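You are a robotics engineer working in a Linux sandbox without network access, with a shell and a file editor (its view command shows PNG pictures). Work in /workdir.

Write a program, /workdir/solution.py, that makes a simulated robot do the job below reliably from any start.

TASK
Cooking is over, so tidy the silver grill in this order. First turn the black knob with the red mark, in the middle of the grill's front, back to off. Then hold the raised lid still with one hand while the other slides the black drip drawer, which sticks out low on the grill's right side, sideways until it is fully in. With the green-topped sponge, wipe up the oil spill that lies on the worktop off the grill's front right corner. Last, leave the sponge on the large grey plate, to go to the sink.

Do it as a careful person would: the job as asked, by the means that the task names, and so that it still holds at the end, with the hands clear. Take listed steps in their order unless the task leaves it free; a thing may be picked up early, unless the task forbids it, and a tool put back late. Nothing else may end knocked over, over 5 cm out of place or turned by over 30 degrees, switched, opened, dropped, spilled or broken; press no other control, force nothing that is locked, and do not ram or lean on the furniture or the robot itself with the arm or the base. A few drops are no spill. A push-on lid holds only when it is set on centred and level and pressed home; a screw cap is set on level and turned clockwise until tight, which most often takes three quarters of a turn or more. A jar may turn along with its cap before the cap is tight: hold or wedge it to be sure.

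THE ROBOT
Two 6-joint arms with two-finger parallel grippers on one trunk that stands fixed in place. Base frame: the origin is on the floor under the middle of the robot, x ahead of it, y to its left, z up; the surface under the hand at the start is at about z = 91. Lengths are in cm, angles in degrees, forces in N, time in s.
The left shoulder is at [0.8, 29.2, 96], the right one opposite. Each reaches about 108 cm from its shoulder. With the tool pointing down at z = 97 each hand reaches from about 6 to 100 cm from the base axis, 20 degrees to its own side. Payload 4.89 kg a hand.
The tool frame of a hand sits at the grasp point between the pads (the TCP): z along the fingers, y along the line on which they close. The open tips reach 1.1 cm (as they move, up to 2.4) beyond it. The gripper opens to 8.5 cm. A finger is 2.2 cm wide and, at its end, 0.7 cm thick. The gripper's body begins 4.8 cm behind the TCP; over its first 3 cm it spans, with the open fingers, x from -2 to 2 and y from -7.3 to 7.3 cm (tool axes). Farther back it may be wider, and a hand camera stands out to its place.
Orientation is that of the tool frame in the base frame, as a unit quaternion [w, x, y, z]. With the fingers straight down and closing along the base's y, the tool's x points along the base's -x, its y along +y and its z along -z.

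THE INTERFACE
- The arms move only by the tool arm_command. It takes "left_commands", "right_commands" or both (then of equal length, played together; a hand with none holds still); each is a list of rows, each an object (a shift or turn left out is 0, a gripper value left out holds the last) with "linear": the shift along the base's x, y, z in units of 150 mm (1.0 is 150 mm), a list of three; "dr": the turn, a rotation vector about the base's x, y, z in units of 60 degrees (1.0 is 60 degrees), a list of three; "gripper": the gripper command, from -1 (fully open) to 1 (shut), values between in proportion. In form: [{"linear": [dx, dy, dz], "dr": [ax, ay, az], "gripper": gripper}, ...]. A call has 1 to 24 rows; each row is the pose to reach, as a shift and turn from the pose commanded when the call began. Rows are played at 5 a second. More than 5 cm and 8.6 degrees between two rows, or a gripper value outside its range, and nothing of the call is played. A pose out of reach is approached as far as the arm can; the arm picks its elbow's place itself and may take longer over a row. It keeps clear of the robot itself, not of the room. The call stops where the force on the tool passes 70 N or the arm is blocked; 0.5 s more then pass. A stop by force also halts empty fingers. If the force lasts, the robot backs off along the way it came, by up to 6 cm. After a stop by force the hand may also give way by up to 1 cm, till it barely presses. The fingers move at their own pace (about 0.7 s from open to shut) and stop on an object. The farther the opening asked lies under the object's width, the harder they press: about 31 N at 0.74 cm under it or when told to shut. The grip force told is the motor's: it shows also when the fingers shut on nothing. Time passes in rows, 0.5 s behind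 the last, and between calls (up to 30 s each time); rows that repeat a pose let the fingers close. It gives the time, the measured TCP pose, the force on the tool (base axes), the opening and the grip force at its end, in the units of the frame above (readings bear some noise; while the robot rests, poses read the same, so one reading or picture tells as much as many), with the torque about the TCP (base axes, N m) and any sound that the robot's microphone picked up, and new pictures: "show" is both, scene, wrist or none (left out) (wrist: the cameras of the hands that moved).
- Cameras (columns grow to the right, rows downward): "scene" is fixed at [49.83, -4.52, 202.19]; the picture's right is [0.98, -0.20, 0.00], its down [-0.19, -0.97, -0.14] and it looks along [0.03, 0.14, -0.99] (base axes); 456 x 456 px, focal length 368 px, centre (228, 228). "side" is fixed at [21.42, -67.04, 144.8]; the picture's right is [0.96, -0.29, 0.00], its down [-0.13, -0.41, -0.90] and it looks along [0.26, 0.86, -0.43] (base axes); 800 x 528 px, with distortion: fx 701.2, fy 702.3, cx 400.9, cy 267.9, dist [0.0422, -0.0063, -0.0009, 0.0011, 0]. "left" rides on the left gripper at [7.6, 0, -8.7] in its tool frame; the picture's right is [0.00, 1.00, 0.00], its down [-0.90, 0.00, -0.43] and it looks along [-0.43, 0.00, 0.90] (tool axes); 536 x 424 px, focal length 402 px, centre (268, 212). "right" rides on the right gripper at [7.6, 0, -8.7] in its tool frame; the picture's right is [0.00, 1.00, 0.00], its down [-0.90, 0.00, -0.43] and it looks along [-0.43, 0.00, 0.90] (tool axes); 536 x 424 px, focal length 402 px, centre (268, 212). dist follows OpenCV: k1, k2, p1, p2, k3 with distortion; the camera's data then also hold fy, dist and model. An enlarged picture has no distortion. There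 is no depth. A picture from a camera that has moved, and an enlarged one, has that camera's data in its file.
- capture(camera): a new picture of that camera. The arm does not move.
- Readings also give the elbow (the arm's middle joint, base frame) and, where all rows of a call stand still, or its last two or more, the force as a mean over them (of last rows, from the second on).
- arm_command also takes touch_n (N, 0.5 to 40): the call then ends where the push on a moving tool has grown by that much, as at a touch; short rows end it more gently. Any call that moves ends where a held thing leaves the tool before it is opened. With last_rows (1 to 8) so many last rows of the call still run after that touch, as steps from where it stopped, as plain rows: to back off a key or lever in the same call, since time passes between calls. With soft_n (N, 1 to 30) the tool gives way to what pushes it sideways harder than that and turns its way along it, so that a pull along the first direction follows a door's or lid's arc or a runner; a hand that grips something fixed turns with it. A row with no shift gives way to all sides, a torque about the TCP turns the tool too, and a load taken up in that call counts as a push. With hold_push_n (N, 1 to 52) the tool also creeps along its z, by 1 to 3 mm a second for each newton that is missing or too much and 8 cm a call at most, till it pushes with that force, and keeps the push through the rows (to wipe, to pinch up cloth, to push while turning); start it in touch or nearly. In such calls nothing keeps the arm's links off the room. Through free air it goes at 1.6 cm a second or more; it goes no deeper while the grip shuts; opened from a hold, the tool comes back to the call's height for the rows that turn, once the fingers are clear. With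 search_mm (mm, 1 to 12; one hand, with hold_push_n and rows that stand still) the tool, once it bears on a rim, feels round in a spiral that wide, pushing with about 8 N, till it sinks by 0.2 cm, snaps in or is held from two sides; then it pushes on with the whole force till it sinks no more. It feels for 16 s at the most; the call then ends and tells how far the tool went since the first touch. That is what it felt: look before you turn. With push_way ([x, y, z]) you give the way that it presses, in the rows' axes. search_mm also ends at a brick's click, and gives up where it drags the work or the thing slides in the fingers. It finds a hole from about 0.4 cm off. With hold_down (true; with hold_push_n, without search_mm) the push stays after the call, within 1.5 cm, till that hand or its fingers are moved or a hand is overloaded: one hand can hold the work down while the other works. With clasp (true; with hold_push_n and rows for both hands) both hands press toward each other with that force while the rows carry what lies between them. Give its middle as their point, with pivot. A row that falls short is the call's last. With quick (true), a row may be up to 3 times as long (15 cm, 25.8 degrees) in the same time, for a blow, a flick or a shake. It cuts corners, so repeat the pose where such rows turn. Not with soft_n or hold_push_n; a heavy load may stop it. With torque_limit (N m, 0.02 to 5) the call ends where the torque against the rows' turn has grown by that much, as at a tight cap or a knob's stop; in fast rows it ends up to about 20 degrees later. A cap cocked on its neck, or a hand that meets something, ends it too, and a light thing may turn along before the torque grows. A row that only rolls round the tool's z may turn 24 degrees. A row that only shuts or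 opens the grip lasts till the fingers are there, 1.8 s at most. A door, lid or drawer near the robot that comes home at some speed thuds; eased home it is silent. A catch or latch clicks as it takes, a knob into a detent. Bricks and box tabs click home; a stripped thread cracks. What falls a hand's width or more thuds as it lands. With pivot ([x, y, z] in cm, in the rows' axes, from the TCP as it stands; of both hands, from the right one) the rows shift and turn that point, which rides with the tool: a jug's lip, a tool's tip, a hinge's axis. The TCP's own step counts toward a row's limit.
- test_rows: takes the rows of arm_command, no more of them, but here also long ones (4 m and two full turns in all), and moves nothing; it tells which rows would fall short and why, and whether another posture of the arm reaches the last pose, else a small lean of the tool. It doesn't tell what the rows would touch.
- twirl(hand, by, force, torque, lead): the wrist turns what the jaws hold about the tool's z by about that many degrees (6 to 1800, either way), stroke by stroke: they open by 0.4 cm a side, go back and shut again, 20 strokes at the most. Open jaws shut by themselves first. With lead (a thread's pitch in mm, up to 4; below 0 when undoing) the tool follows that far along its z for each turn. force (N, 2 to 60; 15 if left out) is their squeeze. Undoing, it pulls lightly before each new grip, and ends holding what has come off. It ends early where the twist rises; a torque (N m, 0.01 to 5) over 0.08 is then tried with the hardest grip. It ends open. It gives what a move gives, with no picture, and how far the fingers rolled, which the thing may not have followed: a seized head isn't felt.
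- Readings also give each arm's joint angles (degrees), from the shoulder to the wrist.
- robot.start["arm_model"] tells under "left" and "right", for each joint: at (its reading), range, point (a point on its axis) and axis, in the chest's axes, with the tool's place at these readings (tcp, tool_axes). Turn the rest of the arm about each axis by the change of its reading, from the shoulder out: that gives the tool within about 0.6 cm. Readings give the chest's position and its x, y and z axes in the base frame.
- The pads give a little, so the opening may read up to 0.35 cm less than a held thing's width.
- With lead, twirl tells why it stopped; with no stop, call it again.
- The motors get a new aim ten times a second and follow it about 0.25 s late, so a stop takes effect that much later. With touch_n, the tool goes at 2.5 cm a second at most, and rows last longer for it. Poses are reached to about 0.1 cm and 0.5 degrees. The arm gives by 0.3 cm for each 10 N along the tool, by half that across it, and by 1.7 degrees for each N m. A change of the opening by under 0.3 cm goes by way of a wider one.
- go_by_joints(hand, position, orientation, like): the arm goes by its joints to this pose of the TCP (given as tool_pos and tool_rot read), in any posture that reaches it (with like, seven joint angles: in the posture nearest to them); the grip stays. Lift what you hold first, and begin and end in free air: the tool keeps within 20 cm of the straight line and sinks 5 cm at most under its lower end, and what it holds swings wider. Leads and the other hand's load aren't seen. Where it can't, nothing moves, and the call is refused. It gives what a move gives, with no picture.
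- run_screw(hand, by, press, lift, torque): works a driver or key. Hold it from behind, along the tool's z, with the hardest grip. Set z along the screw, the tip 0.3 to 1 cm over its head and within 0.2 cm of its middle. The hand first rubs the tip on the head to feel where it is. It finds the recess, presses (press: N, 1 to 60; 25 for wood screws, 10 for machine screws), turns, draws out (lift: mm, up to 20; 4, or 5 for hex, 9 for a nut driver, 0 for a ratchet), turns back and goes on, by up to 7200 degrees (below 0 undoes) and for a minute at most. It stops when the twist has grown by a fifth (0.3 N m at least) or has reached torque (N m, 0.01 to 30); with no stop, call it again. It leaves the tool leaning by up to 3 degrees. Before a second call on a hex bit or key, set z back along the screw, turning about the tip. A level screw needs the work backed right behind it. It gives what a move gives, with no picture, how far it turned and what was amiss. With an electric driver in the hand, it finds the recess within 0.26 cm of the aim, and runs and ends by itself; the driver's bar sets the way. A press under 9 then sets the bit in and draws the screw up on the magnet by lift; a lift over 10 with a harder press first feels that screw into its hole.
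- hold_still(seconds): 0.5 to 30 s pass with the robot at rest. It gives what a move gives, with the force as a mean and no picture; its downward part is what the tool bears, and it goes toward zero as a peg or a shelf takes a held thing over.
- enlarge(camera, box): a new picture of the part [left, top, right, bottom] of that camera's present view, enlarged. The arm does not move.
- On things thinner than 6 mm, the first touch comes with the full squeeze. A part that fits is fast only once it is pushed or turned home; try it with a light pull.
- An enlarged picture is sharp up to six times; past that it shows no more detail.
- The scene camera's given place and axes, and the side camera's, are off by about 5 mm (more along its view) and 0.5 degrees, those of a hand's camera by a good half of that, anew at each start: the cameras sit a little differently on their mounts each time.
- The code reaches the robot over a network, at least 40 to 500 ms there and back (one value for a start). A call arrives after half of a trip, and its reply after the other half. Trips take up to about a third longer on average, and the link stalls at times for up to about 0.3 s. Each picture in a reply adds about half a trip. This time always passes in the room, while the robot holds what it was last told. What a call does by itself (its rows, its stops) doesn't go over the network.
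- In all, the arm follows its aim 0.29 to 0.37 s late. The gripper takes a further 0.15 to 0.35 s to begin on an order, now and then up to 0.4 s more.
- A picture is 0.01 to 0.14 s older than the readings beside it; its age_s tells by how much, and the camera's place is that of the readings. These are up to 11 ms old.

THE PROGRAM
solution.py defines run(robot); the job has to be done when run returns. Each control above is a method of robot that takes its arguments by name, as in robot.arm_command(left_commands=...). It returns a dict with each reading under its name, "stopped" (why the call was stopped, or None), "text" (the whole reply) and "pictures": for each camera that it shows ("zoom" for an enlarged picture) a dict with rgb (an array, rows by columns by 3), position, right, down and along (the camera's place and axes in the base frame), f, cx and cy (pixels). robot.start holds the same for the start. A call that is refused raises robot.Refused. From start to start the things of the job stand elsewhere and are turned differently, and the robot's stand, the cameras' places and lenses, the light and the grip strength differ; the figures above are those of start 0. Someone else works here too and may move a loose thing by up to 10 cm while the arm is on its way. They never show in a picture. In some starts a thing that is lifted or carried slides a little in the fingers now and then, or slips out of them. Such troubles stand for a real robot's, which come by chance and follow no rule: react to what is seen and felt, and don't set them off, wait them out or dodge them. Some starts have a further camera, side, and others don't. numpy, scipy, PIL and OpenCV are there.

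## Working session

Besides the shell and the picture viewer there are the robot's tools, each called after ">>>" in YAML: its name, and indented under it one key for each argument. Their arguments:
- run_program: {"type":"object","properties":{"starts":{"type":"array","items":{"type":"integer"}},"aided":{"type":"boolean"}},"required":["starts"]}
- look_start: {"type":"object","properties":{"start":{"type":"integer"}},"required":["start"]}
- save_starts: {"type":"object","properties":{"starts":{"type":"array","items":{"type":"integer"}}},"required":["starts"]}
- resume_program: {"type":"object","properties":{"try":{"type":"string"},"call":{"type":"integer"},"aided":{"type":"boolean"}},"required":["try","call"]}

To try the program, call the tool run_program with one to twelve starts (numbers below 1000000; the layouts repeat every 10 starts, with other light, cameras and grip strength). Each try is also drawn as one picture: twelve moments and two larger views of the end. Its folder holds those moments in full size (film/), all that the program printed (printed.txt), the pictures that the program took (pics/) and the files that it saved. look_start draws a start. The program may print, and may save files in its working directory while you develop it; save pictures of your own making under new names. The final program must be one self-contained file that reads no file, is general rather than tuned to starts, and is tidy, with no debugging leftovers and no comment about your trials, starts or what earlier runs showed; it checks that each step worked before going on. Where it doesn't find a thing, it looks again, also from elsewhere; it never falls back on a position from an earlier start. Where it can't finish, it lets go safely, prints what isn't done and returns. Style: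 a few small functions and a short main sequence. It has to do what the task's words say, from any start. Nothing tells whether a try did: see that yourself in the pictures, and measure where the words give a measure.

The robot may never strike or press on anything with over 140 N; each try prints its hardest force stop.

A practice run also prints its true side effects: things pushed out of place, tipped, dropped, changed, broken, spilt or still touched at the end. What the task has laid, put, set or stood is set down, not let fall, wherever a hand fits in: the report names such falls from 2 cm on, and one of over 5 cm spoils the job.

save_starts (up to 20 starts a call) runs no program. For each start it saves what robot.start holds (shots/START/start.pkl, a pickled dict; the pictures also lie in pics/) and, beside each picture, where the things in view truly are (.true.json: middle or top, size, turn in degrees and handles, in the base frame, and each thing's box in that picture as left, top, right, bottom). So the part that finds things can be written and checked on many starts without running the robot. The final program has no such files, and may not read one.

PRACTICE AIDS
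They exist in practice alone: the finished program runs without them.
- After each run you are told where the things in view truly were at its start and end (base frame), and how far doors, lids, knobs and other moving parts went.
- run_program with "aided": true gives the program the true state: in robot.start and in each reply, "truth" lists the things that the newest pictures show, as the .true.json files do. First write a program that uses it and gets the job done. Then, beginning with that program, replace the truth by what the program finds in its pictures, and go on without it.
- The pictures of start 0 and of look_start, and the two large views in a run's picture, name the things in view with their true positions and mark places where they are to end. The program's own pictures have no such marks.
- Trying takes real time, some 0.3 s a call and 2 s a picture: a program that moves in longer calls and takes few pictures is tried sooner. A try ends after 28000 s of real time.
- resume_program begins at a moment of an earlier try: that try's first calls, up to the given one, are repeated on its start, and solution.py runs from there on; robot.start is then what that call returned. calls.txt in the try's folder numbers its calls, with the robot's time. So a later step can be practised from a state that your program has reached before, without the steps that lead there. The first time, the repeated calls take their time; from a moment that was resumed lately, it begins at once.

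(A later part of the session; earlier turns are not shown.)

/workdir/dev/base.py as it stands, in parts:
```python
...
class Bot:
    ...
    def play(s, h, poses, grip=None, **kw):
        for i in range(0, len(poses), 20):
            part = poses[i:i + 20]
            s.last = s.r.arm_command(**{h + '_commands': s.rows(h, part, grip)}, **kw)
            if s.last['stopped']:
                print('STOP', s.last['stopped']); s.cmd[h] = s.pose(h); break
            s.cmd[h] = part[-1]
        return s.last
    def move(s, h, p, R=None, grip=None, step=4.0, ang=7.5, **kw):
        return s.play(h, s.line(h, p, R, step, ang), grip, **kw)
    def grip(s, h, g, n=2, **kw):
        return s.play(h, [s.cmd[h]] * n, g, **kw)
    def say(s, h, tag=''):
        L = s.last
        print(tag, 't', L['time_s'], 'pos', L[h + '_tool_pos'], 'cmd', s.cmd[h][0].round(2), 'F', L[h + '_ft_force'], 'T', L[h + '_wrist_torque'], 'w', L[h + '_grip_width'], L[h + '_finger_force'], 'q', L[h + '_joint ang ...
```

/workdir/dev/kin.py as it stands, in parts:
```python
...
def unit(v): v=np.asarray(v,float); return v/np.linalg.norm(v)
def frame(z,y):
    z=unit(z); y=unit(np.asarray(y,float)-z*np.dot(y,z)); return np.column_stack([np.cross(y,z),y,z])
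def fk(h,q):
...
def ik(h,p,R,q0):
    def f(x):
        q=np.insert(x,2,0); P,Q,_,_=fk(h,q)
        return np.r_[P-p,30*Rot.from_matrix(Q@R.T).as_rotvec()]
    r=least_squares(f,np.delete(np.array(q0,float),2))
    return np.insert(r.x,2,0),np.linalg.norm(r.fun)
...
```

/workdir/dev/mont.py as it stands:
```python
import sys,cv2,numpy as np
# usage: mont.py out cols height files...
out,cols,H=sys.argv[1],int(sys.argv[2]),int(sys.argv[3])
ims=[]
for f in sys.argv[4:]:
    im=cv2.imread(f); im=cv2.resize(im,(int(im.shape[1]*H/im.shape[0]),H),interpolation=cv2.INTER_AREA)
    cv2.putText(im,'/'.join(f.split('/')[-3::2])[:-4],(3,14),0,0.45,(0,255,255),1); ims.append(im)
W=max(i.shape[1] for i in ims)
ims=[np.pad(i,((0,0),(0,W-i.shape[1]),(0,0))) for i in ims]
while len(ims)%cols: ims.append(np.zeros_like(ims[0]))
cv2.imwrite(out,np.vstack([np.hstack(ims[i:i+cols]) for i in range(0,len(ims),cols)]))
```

View /workdir/pics/a.png

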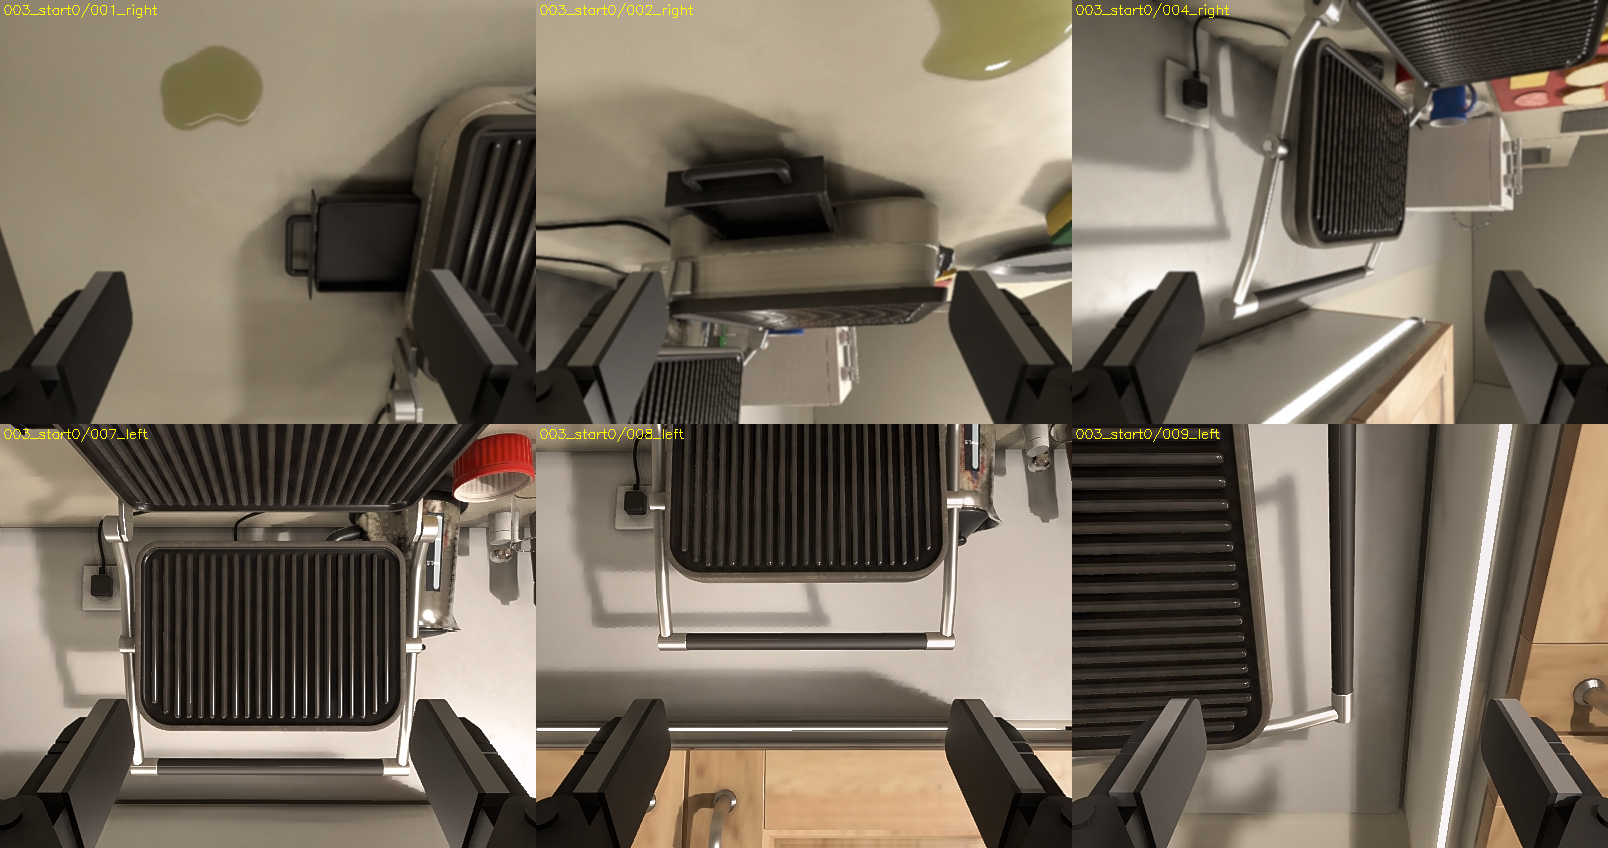

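```bash
cd /workdir; cat > dev/cam.py <<'EOF'
import json,numpy as np,cv2
np.set_printoptions(precision=2,suppress=True,linewidth=200)
def load(p):
    p=p.replace('.png','')
    c={k:(np.array(v) if isinstance(v,list) else v) for k,v in json.load(open(p+'.json')).items()}
    c['rgb']=cv2.imread(p+'.png')[:,:,::-1].copy(); return c
def ray(c,u,v):
    d=c['along']+c['right']*(u-c['cx'])/c['f']+c['down']*(v-c['cy'])/c['f']; return d/np.linalg.norm(d)
def tri(*obs):
    A=np.zeros((3,3));b=np.zeros(3)
    for c,u,v in obs:
        d=ray(c,u,v);P=np.eye(3)-np.outer(d,d);A+=P;b+=P@c['position']
    return np.linalg.solve(A,b)
def onplane(c,u,v,ax,val):
    d=ray(c,u,v); return c['position']+d*(val-c['position'][ax])/d[ax]
def proj(c,P):
    d=np.asarray(P,float)-c['position']; z=d@c['along']
    return np.stack([c['cx']+c['f']*(d@c['right'])/z,c['cy']+c['f']*(d@c['down'])/z],-1)
def rect(c,z,x0,x1,y0,y1,s=10):
    X,Y=np.meshgrid(np.arange(x1,x0,-1/s),np.arange(y1,y0,-1/s),indexing='ij')
    uv=proj(c,np.stack([X,Y,np.full_like(X,z)],-1)).astype(np.float32)-0.5
    return cv2.remap(c['rgb'],uv[...,0],uv[...,1],cv2.INTER_LINEAR)
EOF
cat > /tmp/t.py <<'EOF'
import sys; sys.path.insert(0,'/workdir/dev')
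from cam import *
d='/workdir/runs/003_start0/pics/'
a,b,c=[load(d+n) for n in ['007_left','008_left','009_left']]
r1,r2,r4=[load(d+n) for n in ['001_right','002_right','004_right']]
print('handle R end',tri((a,157,769-424),(b,686-536,642-424),(c,1343-1072,694-424)))
print('handle L end',tri((a,384,769-424),(b,927-536,642-424)))
# line features along y: intersect planes
def line_y(*obs):
    A=[];B=[]
    for cam,u,v in obs:
        r=ray(cam,u,v); n=np.array([r[2],-r[0]]); n/=np.linalg.norm(n); A.append(n); B.append(n@cam['position'][[0,2]])
    return np.linalg.lstsq(np.array(A),np.array(B),rcond=None)[0]
print('cupboard bottom front',line_y((b,268,750-424),(c,1530-1072,590-424)))
print('lid top',line_y((a,268,730-424),(c,1260-1072,600-424)), line_y((b,268,582-424),(c,1260-1072,600-424)))
print('drawer handle',tri((r1,290,218),(r2,785-536,165)),tri((r1,290,272),(r2,690-536,177)))
print('drawer face top',tri((r1,314,189),(r2,826-536,191)),tri((r1,310,300),(r2,666-536,205)))
print('drawer face bottom', onplane(r2,822-536,157,1,-9.6))
print('side',onplane(r1,416,245,2,96))
print('spill',onplane(r1,212,88,2,91),onplane(r1,161,88,2,91),onplane(r1,262,88,2,91),onplane(r1,212,45,2,91),onplane(r1,212,128,2,91))
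d='/workdir/runs/002_start1/pics/'
k1,k2,k3=[load(d+n) for n in ['005_left','006_left','008_left']]
def blob(c,f):
    m=f(c['rgb'].astype(int)); n,l,st,ce=cv2.connectedComponentsWithStats(m.astype(np.uint8))
    i=1+np.argmin(np.linalg.norm(ce[1:]-proj(c,[57,15,95.5]),axis=1)); print(c['rgb'][l==i].mean(0),st[i]); return (c,)+tuple(ce[i]+0.5)
print('lamp',tri(*[blob(k,lambda r:(r[...,1]-r[...,0]>60)&(r[...,1]>200)) for k in (k1,k2,k3)]))
print('mark',tri(*[blob(k,lambda r:(r[...,0]-r[...,1]>120)) for k in (k1,k2,k3)]))
s=424/528
print('plate front top edge',line_y((k1,268,131*s),(k2,268,133*s),(k3,268,(682-528)*s)))
print('plate front bottom edge',line_y((k1,268,145*s),(k2,268,166*s),(k3,268,(726-528)*s)))
print('body bottom edge',line_y((k1,268,200*s),(k2,268,275*s),(k3,268,(879-528)*s)))
print('gauge',tri((k1,249*s,178*s),(k2,179*s,231*s),(k3,135*s,(817-528)*s)))
print('fin left front', tri((k2,296*s,262*s),(k3,285*s,(853-528)*s)), 'fin right front',tri((k2,372*s,256*s),(k3,381*s,(843-528)*s)))
ims=[rect(load(f'/workdir/shots/{s}/pics/000_{c}'),101,45,100,-20,45,8) for s,c in [(0,'scene'),(0,'left'),(1,'scene'),(1,'left'),(4,'scene'),(4,'left')]]
cv2.imwrite('/workdir/pics/a.png',np.vstack([np.hstack(ims[:3]),np.hstack(ims[3:])])[:,:,::-1])
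EOF
python3 /tmp/t.py
```

```text
handle R end [ 93.06   0.29 131.26]
handle L end [ 93.44  30.42 131.18]
cupboard bottom front [ 83.34 143.13]
lid top [ 87.59 125.21] [ 87.06 125.32]
drawer handle [ 68.84 -11.83  93.31] [ 74.88 -11.67  93.37]
drawer face top [66.16 -9.8  94.17] [77.51 -9.64 94.33]
drawer face bottom [66.67 -9.6  91.82]
side [70.35 -0.78 96.  ]
spill [ 57.69 -18.7   91.  ] [ 57.69 -23.09  91.  ] [ 57.68 -14.39  91.  ] [ 54.26 -18.5   91.  ] [ 61.16 -18.9   91.  ]
[141.82 240.71 143.94] [234 152   5   4  17]
[127.66 245.39 137.19] [206 204  10   8  62]
[118.9  247.1  132.54] [189 258  12  10 105]
lamp [57.75 18.6  93.26]Traceback (most recent call last):
  File "/tmp/t.py", line 27, in <module>
    print('mark',tri(*[blob(k,lambda r:(r[...,0]-r[...,1]>120)) for k in (k1,k2,k3)]))
                       ~~~~^^^^^^^^^^^^^^^^^^^^^^^^^^^^^^^^^^^^
  File "/tmp/t.py", line 25, in blob
    i=1+np.argmin(np.linalg.norm(ce[1:]-proj(c,[57,15,95.5]),axis=1)); print(c['rgb'][l==i].mean(0),st[i]); return (c,)+tuple(ce[i]+0.5)
        ~~~~~~~~~^^^^^^^^^^^^^^^^^^^^^^^^^^^^^^^^^^^^^^^^^^^^^^^^^^^^
    return _wrapfunc(a, 'argmin', axis=axis, out=out, **kwds)
    return bound(*args, **kwds)
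ValueError: attempt to get argmin of an empty sequence
```

View /workdir/pics/a.png

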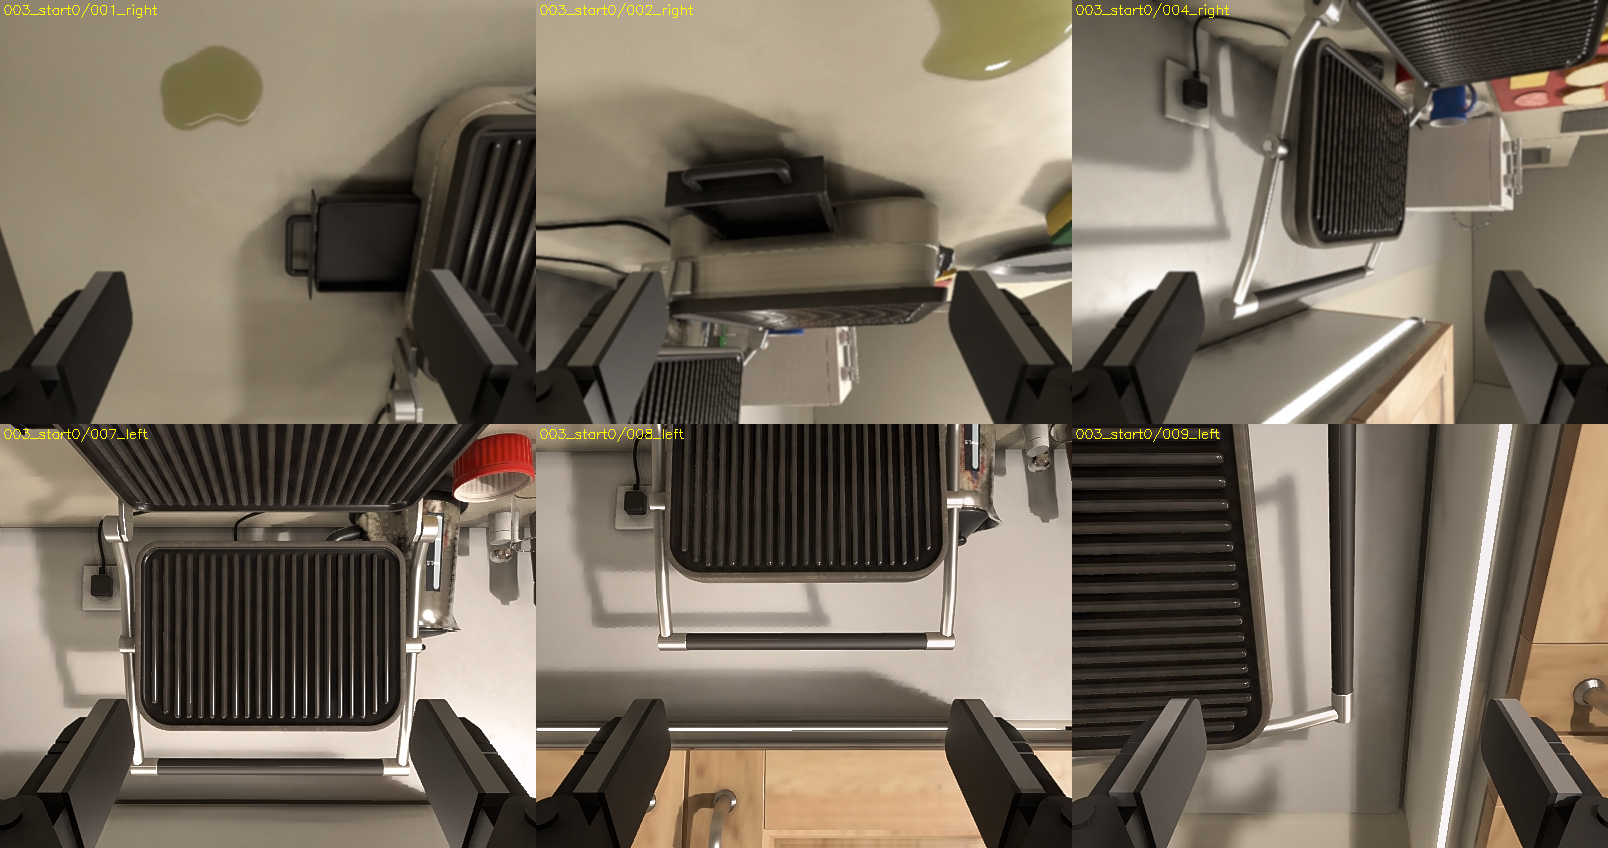

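```bash
cd /workdir; sed -i 's/r\[...,1\]>120/r[...,1]>70/' /tmp/t.py; python3 /tmp/t.py | tail -11
```

```text
[118.9  247.1  132.54] [189 258  12  10 105]
lamp [57.75 18.6  93.26]
[191.27  97.33  82.07] [276 153   7   3  15]
[199.89  67.42  61.93] [280 203  14   6  55]
[206.24  50.28  52.92] [282 250  19   8  95]
mark [56.22 14.05 96.07]
plate front top edge [ 58.86 100.71]
plate front bottom edge [58.65 99.14]
body bottom edge [57.91 91.3 ]
gauge [57.85 22.19 95.55]
fin left front [56.4  16.74 95.31] fin right front [56.27 13.43 96.07]
```

View /workdir/pics/a.png

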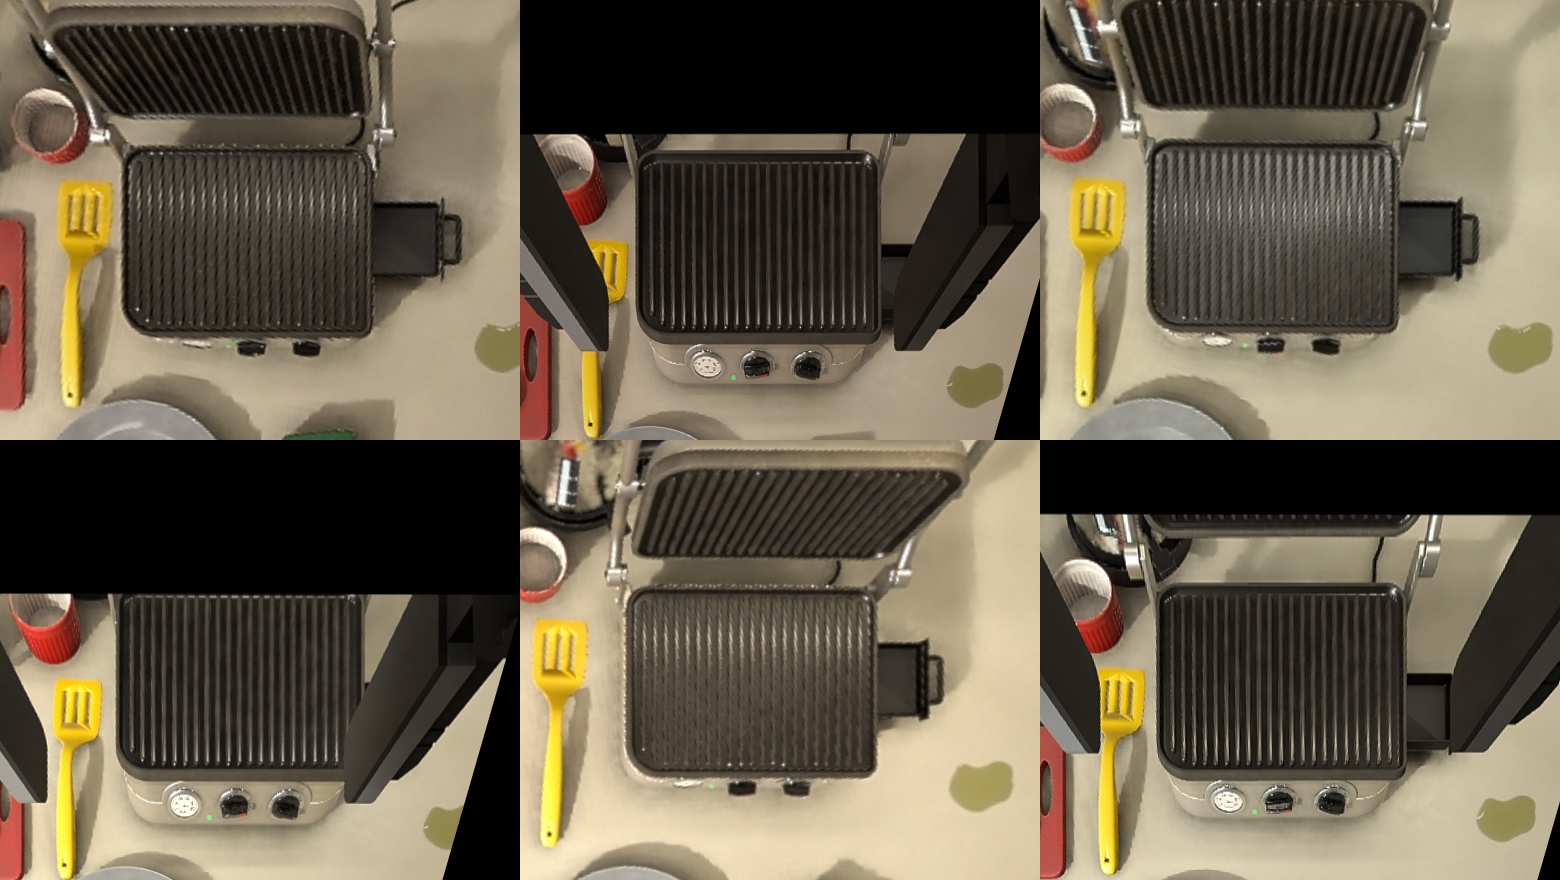

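```bash
cd /workdir; cat >> dev/base.py <<'EOF'
    def joints(s, h, p, R, like):
        s.last = s.r.go_by_joints(hand=h, position=list(map(float, p)), orientation=np.roll(Rot.from_matrix(R).as_quat(), 1).tolist(), like=like)
        s.cmd[h] = (np.array(p, float), R)

def opening(w):
    return float(np.clip(1 - 2 * w / 8.5, -1, 1))
EOF
cat > /tmp/t.py <<'EOF'
import sys; sys.path.insert(0,'/workdir/dev')
from kin import *
np.set_printoptions(precision=1,suppress=True,linewidth=200)
def dev(q0,q1):
    P=np.array([fk('left',np.array(q0)+(np.array(q1)-q0)*t)[0] for t in np.linspace(0,1,21)])
    d=unit(P[-1]-P[0]); r=P-P[0]; s=np.clip(r@d,0,np.linalg.norm(P[-1]-P[0]))
    print(q0,q1,'dev',np.linalg.norm(r-np.outer(s,d),axis=1).max().round(1),P.min(0),P.max(0))
qa,e=ik('left',np.array([35,15,133]),frame([0,0,-1],[0,1,0]),[22,-9,0,68,60,90,22])
qb,e=ik('left',np.array([45,15,125]),frame([1,0,-0.4],[0,-1,0]),[22,-9,0,90,20,-100,0])
dev(qa,qb)
qb,e=ik('left',np.array([40,0,130]),frame([0.5,-1,-0.2],[-1,-0.5,0]),[22,-9,0,90,20,-100,0])
dev(qa,qb)
for q in [[22,-9,0,90,60,0,0],[22,-9,0,90,20,-30,0],[22,-9,0,90,20,-90,0],[22,-9,0,90,20,-170,0]]:
    p,R,pts,ax=fk('left',q); print(q,p,R[:,2],pts[4:6].ravel())
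EOF
python3 /tmp/t.py
```

```text
[23.2 -9.3  0.  69.8 60.6 90.  23.2] [  33.5   -8.     0.    90.7  -32.8 -120.8   13.8] dev 29.6 [ 18.8 -10.5 125. ] [ 46.1  15.  145.4]
[23.2 -9.3  0.  69.8 60.6 90.  23.2] [ 16.1 -10.8   0.   91.7 -23.9 -43.6 -10.8] dev 19.7 [ 19.9  -4.6 130. ] [ 40.  15. 139.]
[22, -9, 0, 90, 60, 0, 0] [ 30.3  -8.4 140.5] [-0.4 -0.9 -0. ] [ 35.5  29.3 144.1  30.7  17.6 144.1]
[22, -9, 0, 90, 20, -30, 0] [ 37.2  -7.7 141.2] [ 0.1 -1.   0.2] [ 35.5  29.3 144.1  30.7  17.6 144.1]
[22, -9, 0, 90, 20, -90, 0] [ 54.8   7.8 147.1] [ 0.8 -0.3  0.5] [ 35.5  29.3 144.1  30.7  17.6 144.1]
[22, -9, 0, 90, 20, -170, 0] [ 47.6  36.5 137.4] [0.5 0.9 0.1] [ 35.5  29.3 144.1  30.7  17.6 144.1]
```

```bash
cd /workdir; cat > /tmp/t.py <<'EOF'
import sys; sys.path.insert(0,'/workdir/dev')
from kin import *
np.set_printoptions(precision=1,suppress=True,linewidth=200)
def dev(q0,q1):
    P=np.array([fk('left',np.array(q0)+(np.array(q1)-q0)*t)[0] for t in np.linspace(0,1,21)])
    d=unit(P[-1]-P[0]); r=P-P[0]; s=np.clip(r@d,0,np.linalg.norm(P[-1]-P[0]))
    print(q0,q1,'dev',np.linalg.norm(r-np.outer(s,d),axis=1).max().round(1),P.min(0),P.max(0))
qa,e=ik('left',np.array([36,20,130]),frame([0,0,-1],[0,1,0]),[22,-9,0,68,60,90,22])
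qb,e=ik('left',np.array([38,-3,130]),frame([0.1,-1,0],[-1,0,0]),[22,-9,0,90,0,-30,0])
qc,e=ik('left',np.array([48,15,122]),frame([1,0,-0.4],[0,-1,0]),[22,-9,0,90,20,-100,0])
dev(qa,qb);dev(qb,qc)
EOF
python3 /tmp/t.py
cat dev/base.py > solution.py; cat >> solution.py <<'EOF'

def run(robot):
    b = Bot(robot)
    T = {t['name']: t for t in robot.start['truth']}
    K = np.array(T['function dial']['pivot'])
    DOWN = frame([0, 0, -1], [0, 1, 0])
    b.move('right', [42, -36, 128], DOWN)
    b.move('left', [36, 20, 130], DOWN)
    b.joints('left', [38, -3, 130], frame([0.1, -1, 0], [-1, 0, 0]), [15, -9, 0, 100, 0, -20, 0]); b.say('left')
    b.joints('left', [48, 15, 122], frame([1, 0, -0.4], [0, -1, 0]), [30, -5, 0, 90, -25, -120, 10]); b.say('left')
    a = unit([np.cos(np.radians(10)), 0, -np.sin(np.radians(10))])
    R0 = frame(a, [0, -1, 0])
    front = K - a * 1.87
    def pose(ang, depth):
        R = R0 @ Rot.from_euler('ZYX', [ang, -8, -10], degrees=True).as_matrix()
        return front + a * 0.4 + R[:, 2] * (depth - 0.4 - 2.35), R
    b.move('left', *pose(80, -10), grip=opening(2.2), show='wrist'); b.say('left')
    b.move('left', *pose(80, -2), show='wrist'); b.say('left')
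    b.move('left', *pose(80, 2), step=0.25, touch_n=4, show='wrist'); b.say('left'); print(b.last['text'])
    print('depth', (b.pose('left')[0] - pose(80, 0)[0]) @ pose(80, 0)[1][:, 2])
    robot.enlarge(camera='side', box=[380, 240, 540, 380])
    b.move('left', *pose(80, 0.85), step=0.5); b.say('left')
    b.grip('left', 1, show='wrist'); b.say('left')
    for angs in [range(76, 59, -4), range(56, 39, -4), range(36, 19, -4), range(16, -1, -4), range(-1, -6, -1)]:
        b.play('left', [pose(x, 0.85) for x in angs]); b.say('left', angs[-1]); print([l for l in b.last['text'].split('\n') if not l.startswith(('left', 'right', 'chest', 'time'))])
    robot.enlarge(camera='side', box=[380, 240, 540, 380])
    b.grip('left', opening(2.2), show='wrist')
    b.move('left', *pose(0, -8), show='wrist')
EOF
```

```text
[ 15.1 -14.4   0.   78.7  64.2  90.   15.1] [ 13.5  -7.4   0.   94.7  -2.7 -19.2   0. ] dev 13.4 [ 24.   -3.3 127.1] [ 38.   20.  133.2]
[ 13.5  -7.4   0.   94.7  -2.7 -19.2   0. ] [  30.4   -6.     0.    93.4  -27.5 -118.    12.3] dev 6.7 [ 38.   -3.2 122. ] [ 49.3  15.  130. ]
```

>>> run_program:
  starts: [0]
  aided: true

```text
start 0: the program ran to its end; ended at 34 s after 18 calls; force stops 0; side effects: sponge was laid on the spill, not wiped over it; picture: runs/004_start0/film.png
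truly, at the start (base frame, cm): function dial middle [57.2, 15.1, 95.7], turned to 80.5 degrees (shut 0.0, open 80.0); grill lid middle [90.1, 15.0, 120.4], turned to 90.0 degrees (shut 0.0, open 90.0); drip drawer middle [72.0, -5.2, 92.9], slid to 9.0 (shut 0.0, open 9.5); sponge middle [43.0, 6.4, 92.6]; dinner plate middle [37.0, 31.0, 92.2], turned -90.0 degrees; heat dial middle [57.2, 8.0, 95.6], turned to 216.0 degrees (shut 0.0, open 216.0)
truly, at the end (base frame, cm): function dial middle [57.2, 15.1, 95.7], turned to -5.0 degrees (shut 0.0, open 80.0); grill lid middle [90.1, 15.0, 120.4], turned to 90.0 degrees (shut 0.0, open 90.0); drip drawer middle [72.0, -5.2, 92.9], slid to 9.0 (shut 0.0, open 9.5); sponge middle [43.0, 6.4, 92.6]; dinner plate middle [37.0, 31.0, 92.2], turned -90.0 degrees; heat dial middle [57.2, 8.0, 95.6], turned to 216.0 degrees (shut 0.0, open 216.0); panini grill middle [71.0, 15.0, 97.4], turned -90.0 degrees; high heat spatula middle [65.0, 39.5, 92.6], turned 177.0 degrees; middle cabinet drawer middle [44.2, 48.5, 77.8], slid to 0.0 (shut 0.0, open 47.5); bread slice middle [56.2, 58.1, 92.8]; upper grill plate middle [87.8, 15.0, 114.0], turned to 3.0 degrees (shut 0.0, open 21.0)
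truly, parts that move: function dial turns from 0 (shut) to 80 (open) degrees: 80.5 at the start, -5 to 80.5 on the way, -5 at the end; grill lid turns from 0 (shut) to 90 (open) degrees: 90 at the start, 90 to 90 on the way, 90 at the end; drip drawer slides from 0 (shut) to 95 (open) mm: 90 at the start, 90 to 90 on the way, 90 at the end; heat dial turns from 0 (shut) to 216 (open) degrees: 216 at the start, 216 to 216 on the way, 216 at the end; upper grill plate turns from 0 (shut) to 21 (open) degrees: 3.7 at the start, 3 to 3.7 on the way, 3 at the end; middle cabinet drawer slides from 0 (shut) to 475 (open) mm: 0 at the start, 0 to 0 on the way, 0 at the end; kettle switch turns from 0 (shut) to 14 (open) degrees: 0 at the start, 0 to 0 on the way, 0 at the end
s the tool got
 t 17.7 pos [54.98, 14.94, 96.54] cmd [54.98 14.94 96.54] F [-0.6, 0.2, -0.4] T [0.0, -0.05, 0.02] w 2.23 0.1 q [28.3, 13.5, 0.0, 112.4, 10.6, -122.0, -66.9] stopped in row 15 (left hand): the force on the tool changed by as much as was asked; the commanded pose now lies on the row's line, as far along as the tool got None
time_s: 17.7
left_tool_pos: [54.98, 14.94, 96.54]
left_tool_rot: [-0.39, 0.656, -0.501, 0.409]
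left_ft_force: [-0.6, 0.2, -0.4]
left_wrist_torque: [0.0, -0.05, 0.02]
left_grip_width: 2.23
left_finger_force: 0.1
left_joint angles: [28.3, 13.5, 0.0, 112.4, 10.6, -122.0, -66.9]
left_elbow: [14.46, 36.8, 137.29]
right_tool_pos: [41.96, -35.92, 128.07]
right_tool_rot: [0.0, 0.0, 1.0, 0.0]
right_ft_force: [0.0, -0.3, 1.2]
right_wrist_torque: [0.0, 0.01, 0.0]
right_grip_width: 8.52
right_finger_force: 0.0
right_joint angles: [-11.9, -16.5, 0.0, 83.2, 66.7, 90.0, -11.9]
right_elbow: [-5.79, -38.73, 136.65]
left joints allow a turn about the tool's z of: [100.0, -240.0]
chest position: [-0.02, 0.02, 95.98]
chest axes: [[1.0, 0.0, 0.0], [0.0, 1.0, 0.0], [0.0, 0.0, 1.0]]
stopped in row 15 (left hand): the force on the tool changed by as much as was asked; the commanded pose now lies on the row's line, as far along as the tool got
depth 0.9363548518020409
 t 19.1 pos [54.86, 14.87, 96.54] cmd [54.89 14.9  96.54] F [0.9, 0.2, -0.1] T [-0.01, 0.03, -0.01] w 2.23 0.2 q [28.5, 13.5, 0.0, 112.4, 10.5, -122.2, -66.8] None None
 t 21.0 pos [54.88, 14.86, 96.56] cmd [54.89 14.9  96.54] F [0.6, 0.8, 0.5] T [0.05, -0.18, 0.03] w 0.93 31.2 q [28.8, 13.8, 0.0, 112.2, 10.7, -123.0, -66.6] None None
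60 t 22.9 pos [54.9, 15.02, 96.65] cmd [54.9  15.04 96.59] F [0.1, 0.2, 2.2] T [0.07, -0.22, 0.21] w 0.93 30.5 q [26.1, 11.5, 0.0, 114.1, 10.6, -116.3, -48.0] None None
[]
40 t 24.7 pos [54.92, 15.18, 96.64] cmd [54.9  15.19 96.58] F [0.2, 0.9, 3.5] T [0.07, -0.34, 0.2] w 0.93 31.1 q [23.2, 9.3, 0.0, 116.6, 12.2, -109.4, -30.3] None None
[]
20 t 26.6 pos [54.89, 15.35, 96.61] cmd [54.89 15.32 96.53] F [0.4, 0.4, 3.7] T [0.09, 0.01, 0.29] w 0.93 30.4 q [20.2, 7.4, 0.0, 119.8, 15.9, -102.7, -12.5] None None
[]
0 t 28.4 pos [54.87, 15.49, 96.48] cmd [54.87 15.43 96.43] F [-0.2, 2.7, 3.1] T [0.05, 0.08, 0.24] w 0.93 31.4 q [18.0, 6.2, 0.0, 123.1, 21.3, -97.7, 5.6] None None
['heard: click']
-5 t 30.2 pos [54.86, 15.52, 96.45] cmd [54.87 15.45 96.4 ] F [1.0, 1.5, 2.9] T [0.07, -0.06, 0.3] w 0.93 30.1 q [17.4, 6.0, 0.0, 124.0, 23.0, -96.6, 10.3] None None
[]
```

```bash
cd /workdir; d=$(ls -d runs/* | tail -1); python3 dev/mont.py pics/a.png 3 380 $(ls $d/pics/*.png | grep -v 000_ | grep -v scene)
```

```text
(no output)
```

View /workdir/pics/a.png

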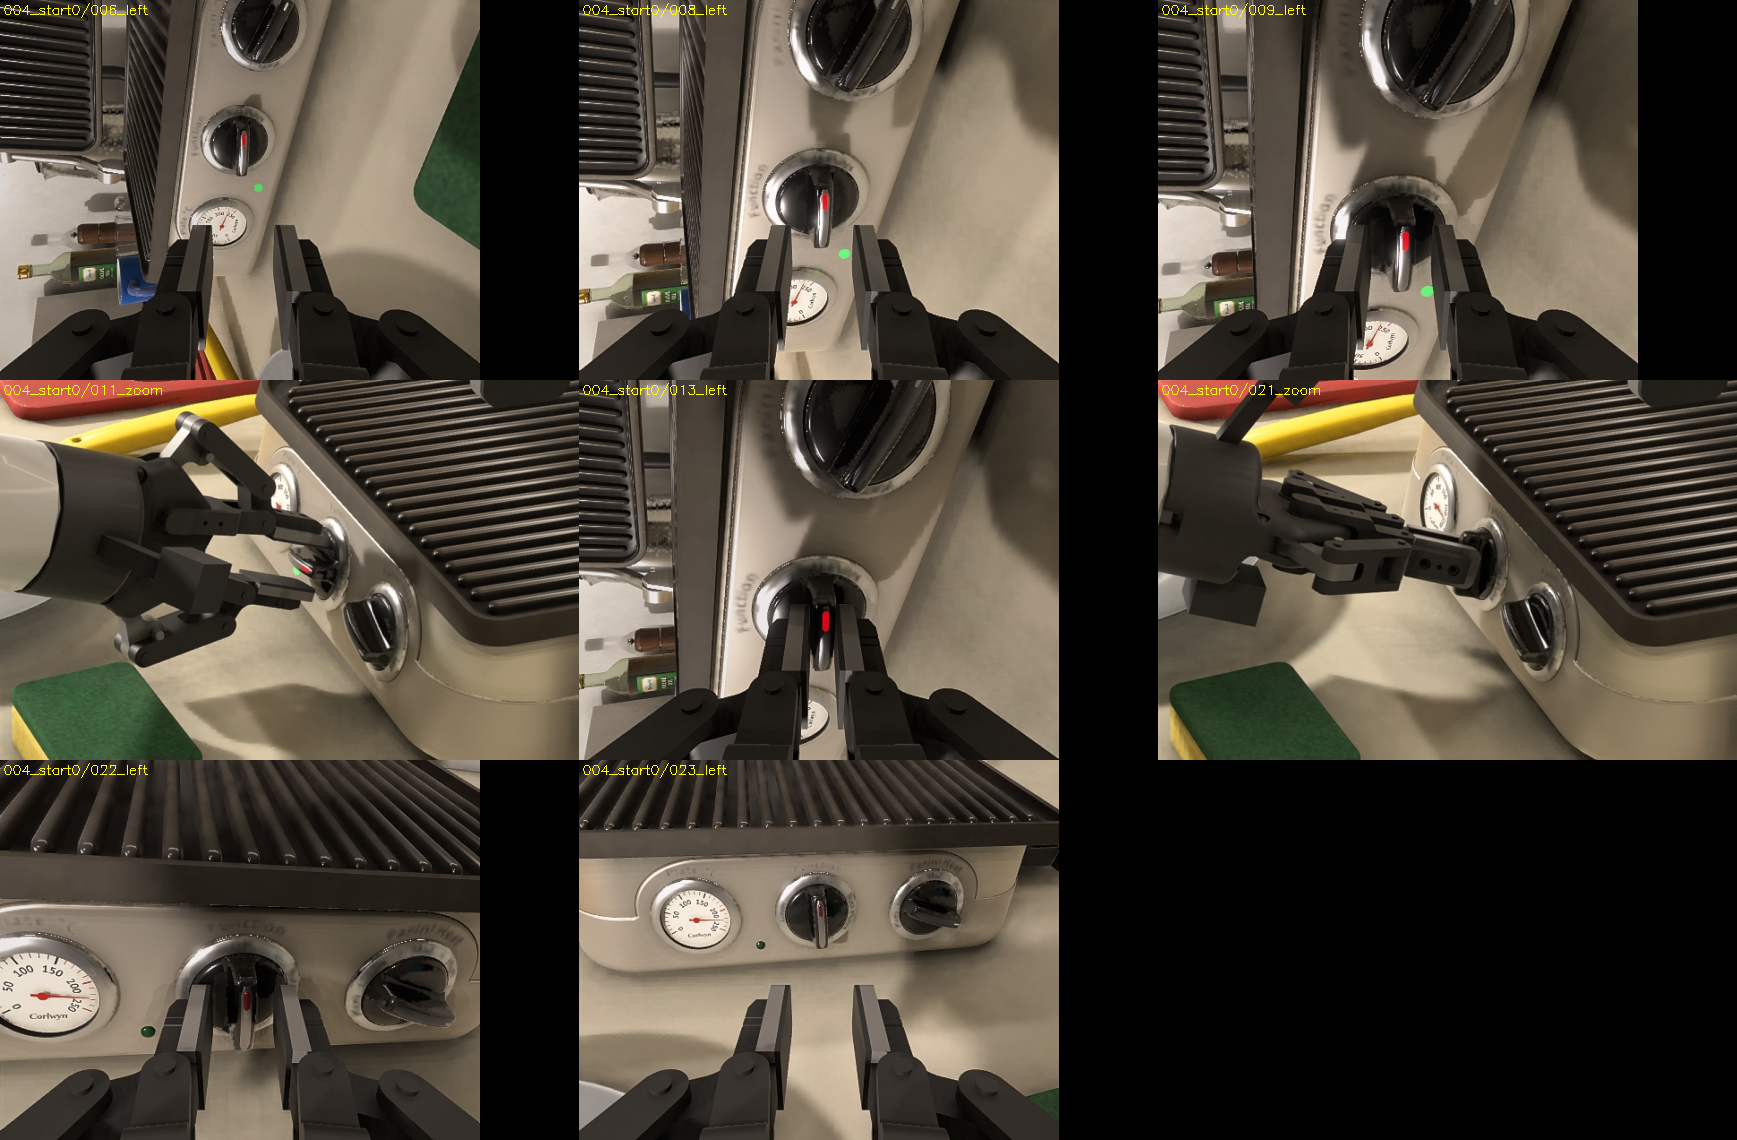

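```bash
cd /workdir; cat > /tmp/t.py <<'EOF'
import sys; sys.path.insert(0,'/workdir/dev')
from kin import *
np.set_printoptions(precision=1,suppress=True,linewidth=200)
for off in [(0,0),(15,15),(20,20)]:
  for z in [(0.55,0.25,-0.8),(0.6,0.35,-0.7),(0.6,0.5,-0.6)]:
    R=frame(z,np.cross(z,[0,-1,0]))
    for y in (-16,-4):
        tip=np.array([72+off[0],y+off[1],92.4])
        q,e=ik('right',tip-R[:,2]*2.4,R,[20,30,0,70,100,70,-80])
        print(off,z,y,q,round(e,2),fk('right',q)[2][4:6].ravel())
for off in [(0,0),(15,15),(20,20)]:
  for el in [18,14,10]:
    for y in (15,24):
        R=frame([np.cos(np.radians(el)),0,-np.sin(np.radians(el))],[0,0,1])
        q,e=ik('left',np.array([93.8+off[0],y+off[1],131.2])-R[:,2]*1.0,R,[10,40,0,50,160,100,-90])
        print(off,el,y,q,round(e,2))
EOF
python3 /tmp/t.py
cat dev/base.py > solution.py; cat >> solution.py <<'EOF'

def extra(b): print([l for l in b.last['text'].split('\n') if not l.startswith(('left', 'right', 'chest', 'time'))], [k for k in b.last if not k.startswith(('left','right','chest'))])
def run(robot):
    b = Bot(robot)
    DOWN = frame([0, 0, -1], [0, 1, 0])
    b.move('left', [48, 15, 122], frame([1, 0, -0.4], [0, -1, 0]))
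    b.joints('left', [38, -3, 130], frame([0.1, -1, 0], [-1, 0, 0]), [15, -9, 0, 100, 0, -20, 0])
    b.joints('left', [36, 20, 130], DOWN, [15, -14, 0, 79, 64, 90, 15]); b.say('left')
    H = np.array([93.8, 20, 131.2])
    R = frame([np.cos(np.radians(16)), 0, -np.sin(np.radians(16))], [0, 0, 1])
    b.move('left', H - R[:, 2] * 22, R, grip=opening(5), show='wrist'); b.say('left')
    b.move('left', H - R[:, 2] * 8, R, show='wrist'); b.say('left')
    b.move('left', H - R[:, 2] * 1, R, step=0.5, touch_n=6, show='wrist'); b.say('left')
    b.grip('left', 1, show='wrist'); b.say('left')
    z = unit([0.6, 0.35, -0.7]); Q = frame(z, np.cross(z, [0, -1, 0]))
    tip = np.array([72, -16, 92.4])
    b.move('right', tip - z * 2.4 + [0, 0, 12], Q, grip=1, show='wrist'); b.say('right')
    b.move('right', tip - z * 2.4, Q, step=2, show='wrist'); b.say('right')
    robot.capture(camera='side')
    for dy in [4, 7, 10]:
        b.move('right', tip - z * 2.4 + [0, dy, 0], Q, step=0.5, touch_n=30); b.say('right'); b.say('left'); extra(b)
    b.move('right', tip - z * 2.4 + [0, 12.5, 0], Q, step=0.15, touch_n=20, show='wrist'); b.say('right'); b.say('left'); extra(b)
    robot.capture(camera='side')
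    b.move('right', tip - z * 2.4 + [0, 6, 0], Q, step=1)
    b.move('right', tip - z * 2.4 + [0, 0, 12], Q, show='wrist')
    b.grip('left', opening(5)); b.say('left')
    b.move('left', H - R[:, 2] * 25, R); b.say('left')
    b.move('right', [35, -45, 128], DOWN)
EOF
```

```text
(0, 0) (0.55, 0.25, -0.8) -16 [  6.5  23.5   0.  110.5 169.6  79.3 -84.5] 0.0 [ 50.8 -36.2 107.8  49.3 -23.6 107.8]
(0, 0) (0.55, 0.25, -0.8) -4 [ 18.5  29.4   0.  101.  167.3  86.4 -74.8] 0.0 [ 53.9 -25.2 107.6  49.8 -13.2 107.6]
(0, 0) (0.6, 0.35, -0.7) -16 [  3.6  24.9   0.  114.7 181.2  71.6 -87.1] 0.0 [ 49.1 -38.6 104.6  48.3 -25.9 104.6]
(0, 0) (0.6, 0.35, -0.7) -4 [ 16.3  30.4   0.  105.8 180.1  80.2 -77.5] 0.0 [ 52.5 -27.7 104.3  48.9 -15.5 104.3]
(0, 0) (0.6, 0.5, -0.6) -16 [ -1.   27.8   0.  117.  189.3  58.8 -90.9] 0.0 [ 48.4 -42.1 101.6  48.7 -29.4 101.6]
(0, 0) (0.6, 0.5, -0.6) -4 [ 12.2  32.7   0.  108.9 190.7  68.5 -80.7] 0.0 [ 52.1 -31.3 101.   49.4 -18.9 101. ]
(15, 15) (0.55, 0.25, -0.8) -16 [ 17.   46.1   0.   70.9 153.9  85.5 -76. ] 0.0 [ 68.5 -22.1 107.6  64.8 -10.  107.6]
(15, 15) (0.55, 0.25, -0.8) -4 [ 25.4  55.    0.   54.  146.   90.6 -69.3] 0.0 [ 70.6 -10.5 107.6  65.2   0.9 107.6]
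(15, 15) (0.6, 0.35, -0.7) -16 [ 15.3  46.    0.   76.6 166.4  79.5 -78.3] 0.0 [ 67.2 -24.6 104.4  63.8 -12.3 104.4]
(15, 15) (0.6, 0.35, -0.7) -4 [ 24.   54.    0.   61.3 159.9  85.6 -71.9] 0.0 [ 69.5 -12.9 104.3  64.3  -1.3 104.3]
(15, 15) (0.6, 0.5, -0.6) -16 [ 12.   47.4   0.   79.7 176.2  68.3 -80.9] 0.0 [ 67.  -28.3 101.1  64.4 -15.9 101.1]
(15, 15) (0.6, 0.5, -0.6) -4 [ 21.2  54.5   0.   65.9 171.4  75.3 -74.7] 0.0 [ 69.5 -16.6 100.8  64.9  -4.8 100.8]
(20, 20) (0.55, 0.25, -0.8) -16 [ 19.4  55.9   0.   52.3 145.1  87.  -74.1] 0.0 [ 74.1 -17.3 107.6  69.9  -5.3 107.6]
(20, 20) (0.55, 0.25, -0.8) -4 [ 27.   69.8   0.   24.8 131.6  91.5 -68. ] 0.0 [ 76.1  -5.6 107.6  70.3   5.7 107.6]
(20, 20) (0.6, 0.35, -0.7) -16 [ 17.9  54.9   0.   59.4 158.4  81.3 -76.4] 0.0 [ 72.9 -19.7 104.3  69.   -7.6 104.3]
(20, 20) (0.6, 0.35, -0.7) -4 [ 25.8  65.8   0.   37.8 148.2  86.8 -70.7] 0.0 [ 74.9  -8.  104.3  69.4   3.5 104.2]
(20, 20) (0.6, 0.5, -0.6) -16 [ 14.9  55.6   0.   63.4 168.8  70.5 -78.8] 0.0 [ 72.8 -23.4 101.   69.5 -11.2 101. ]
(20, 20) (0.6, 0.5, -0.6) -4 [ 23.2  65.    0.   44.7 160.9  76.9 -73.4] 0.0 [ 75.1 -11.6 100.8  70.    0.  100.8]
(0, 0) 18 15 [ 11.8  37.1   0.   53.5 162.2 101.2 -86.3] 0.0
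(0, 0) 18 24 [  4.1  32.3   0.   61.3 165.5  93.9 -88.7] 0.0
(0, 0) 14 15 [ 11.9  37.6   0.   55.5 168.8 101.5 -87.1] 0.0
(0, 0) 14 24 [  4.1  32.9   0.   63.2 172.   94.  -89. ] 0.0
(0, 0) 10 15 [ 11.9  38.4   0.   56.9 175.  101.7 -87.9] 0.0
(0, 0) 10 24 [  4.1  33.7   0.   64.6 178.3  94.1 -89.3] 0.0
(15, 15) 18 15 [ -1.2  66.2   0.   -0.  138.6  88.7 -90.3] 0.84
(15, 15) 18 24 [ -7.6  65.8   0.   -0.  137.7  82.8 -92.4] 0.08
(15, 15) 14 15 [ -1.1  67.4   0.   -0.  143.5  88.9 -90.3] 0.3
(15, 15) 14 24 [ -7.6  61.    0.   12.7 149.6  82.6 -91.9] 0.0
(15, 15) 10 15 [ -1.   66.    0.    5.4 151.5  89.  -90.2] 0.0
(15, 15) 10 24 [ -7.7  60.2   0.   17.2 157.3  82.4 -91.3] 0.0
(20, 20) 18 15 [ -5.1  67.8   0.   -0.  141.8  84.6 -91.4] 4.74
(20, 20) 18 24 [-11.1  67.7   0.   -0.  141.4  79.3 -93.1] 4.48
(20, 20) 14 15 [ -5.   68.9   0.   -0.  146.2  84.6 -91.1] 4.29
(20, 20) 14 24 [-11.1  68.8   0.   -0.  145.8  79.2 -92.5] 4.02
(20, 20) 10 15 [ -5.   69.9   0.   -0.  150.7  84.6 -90.8] 3.97
(20, 20) 10 24 [-11.1  69.8   0.   -0.  150.4  79.1 -91.8] 3.7
```

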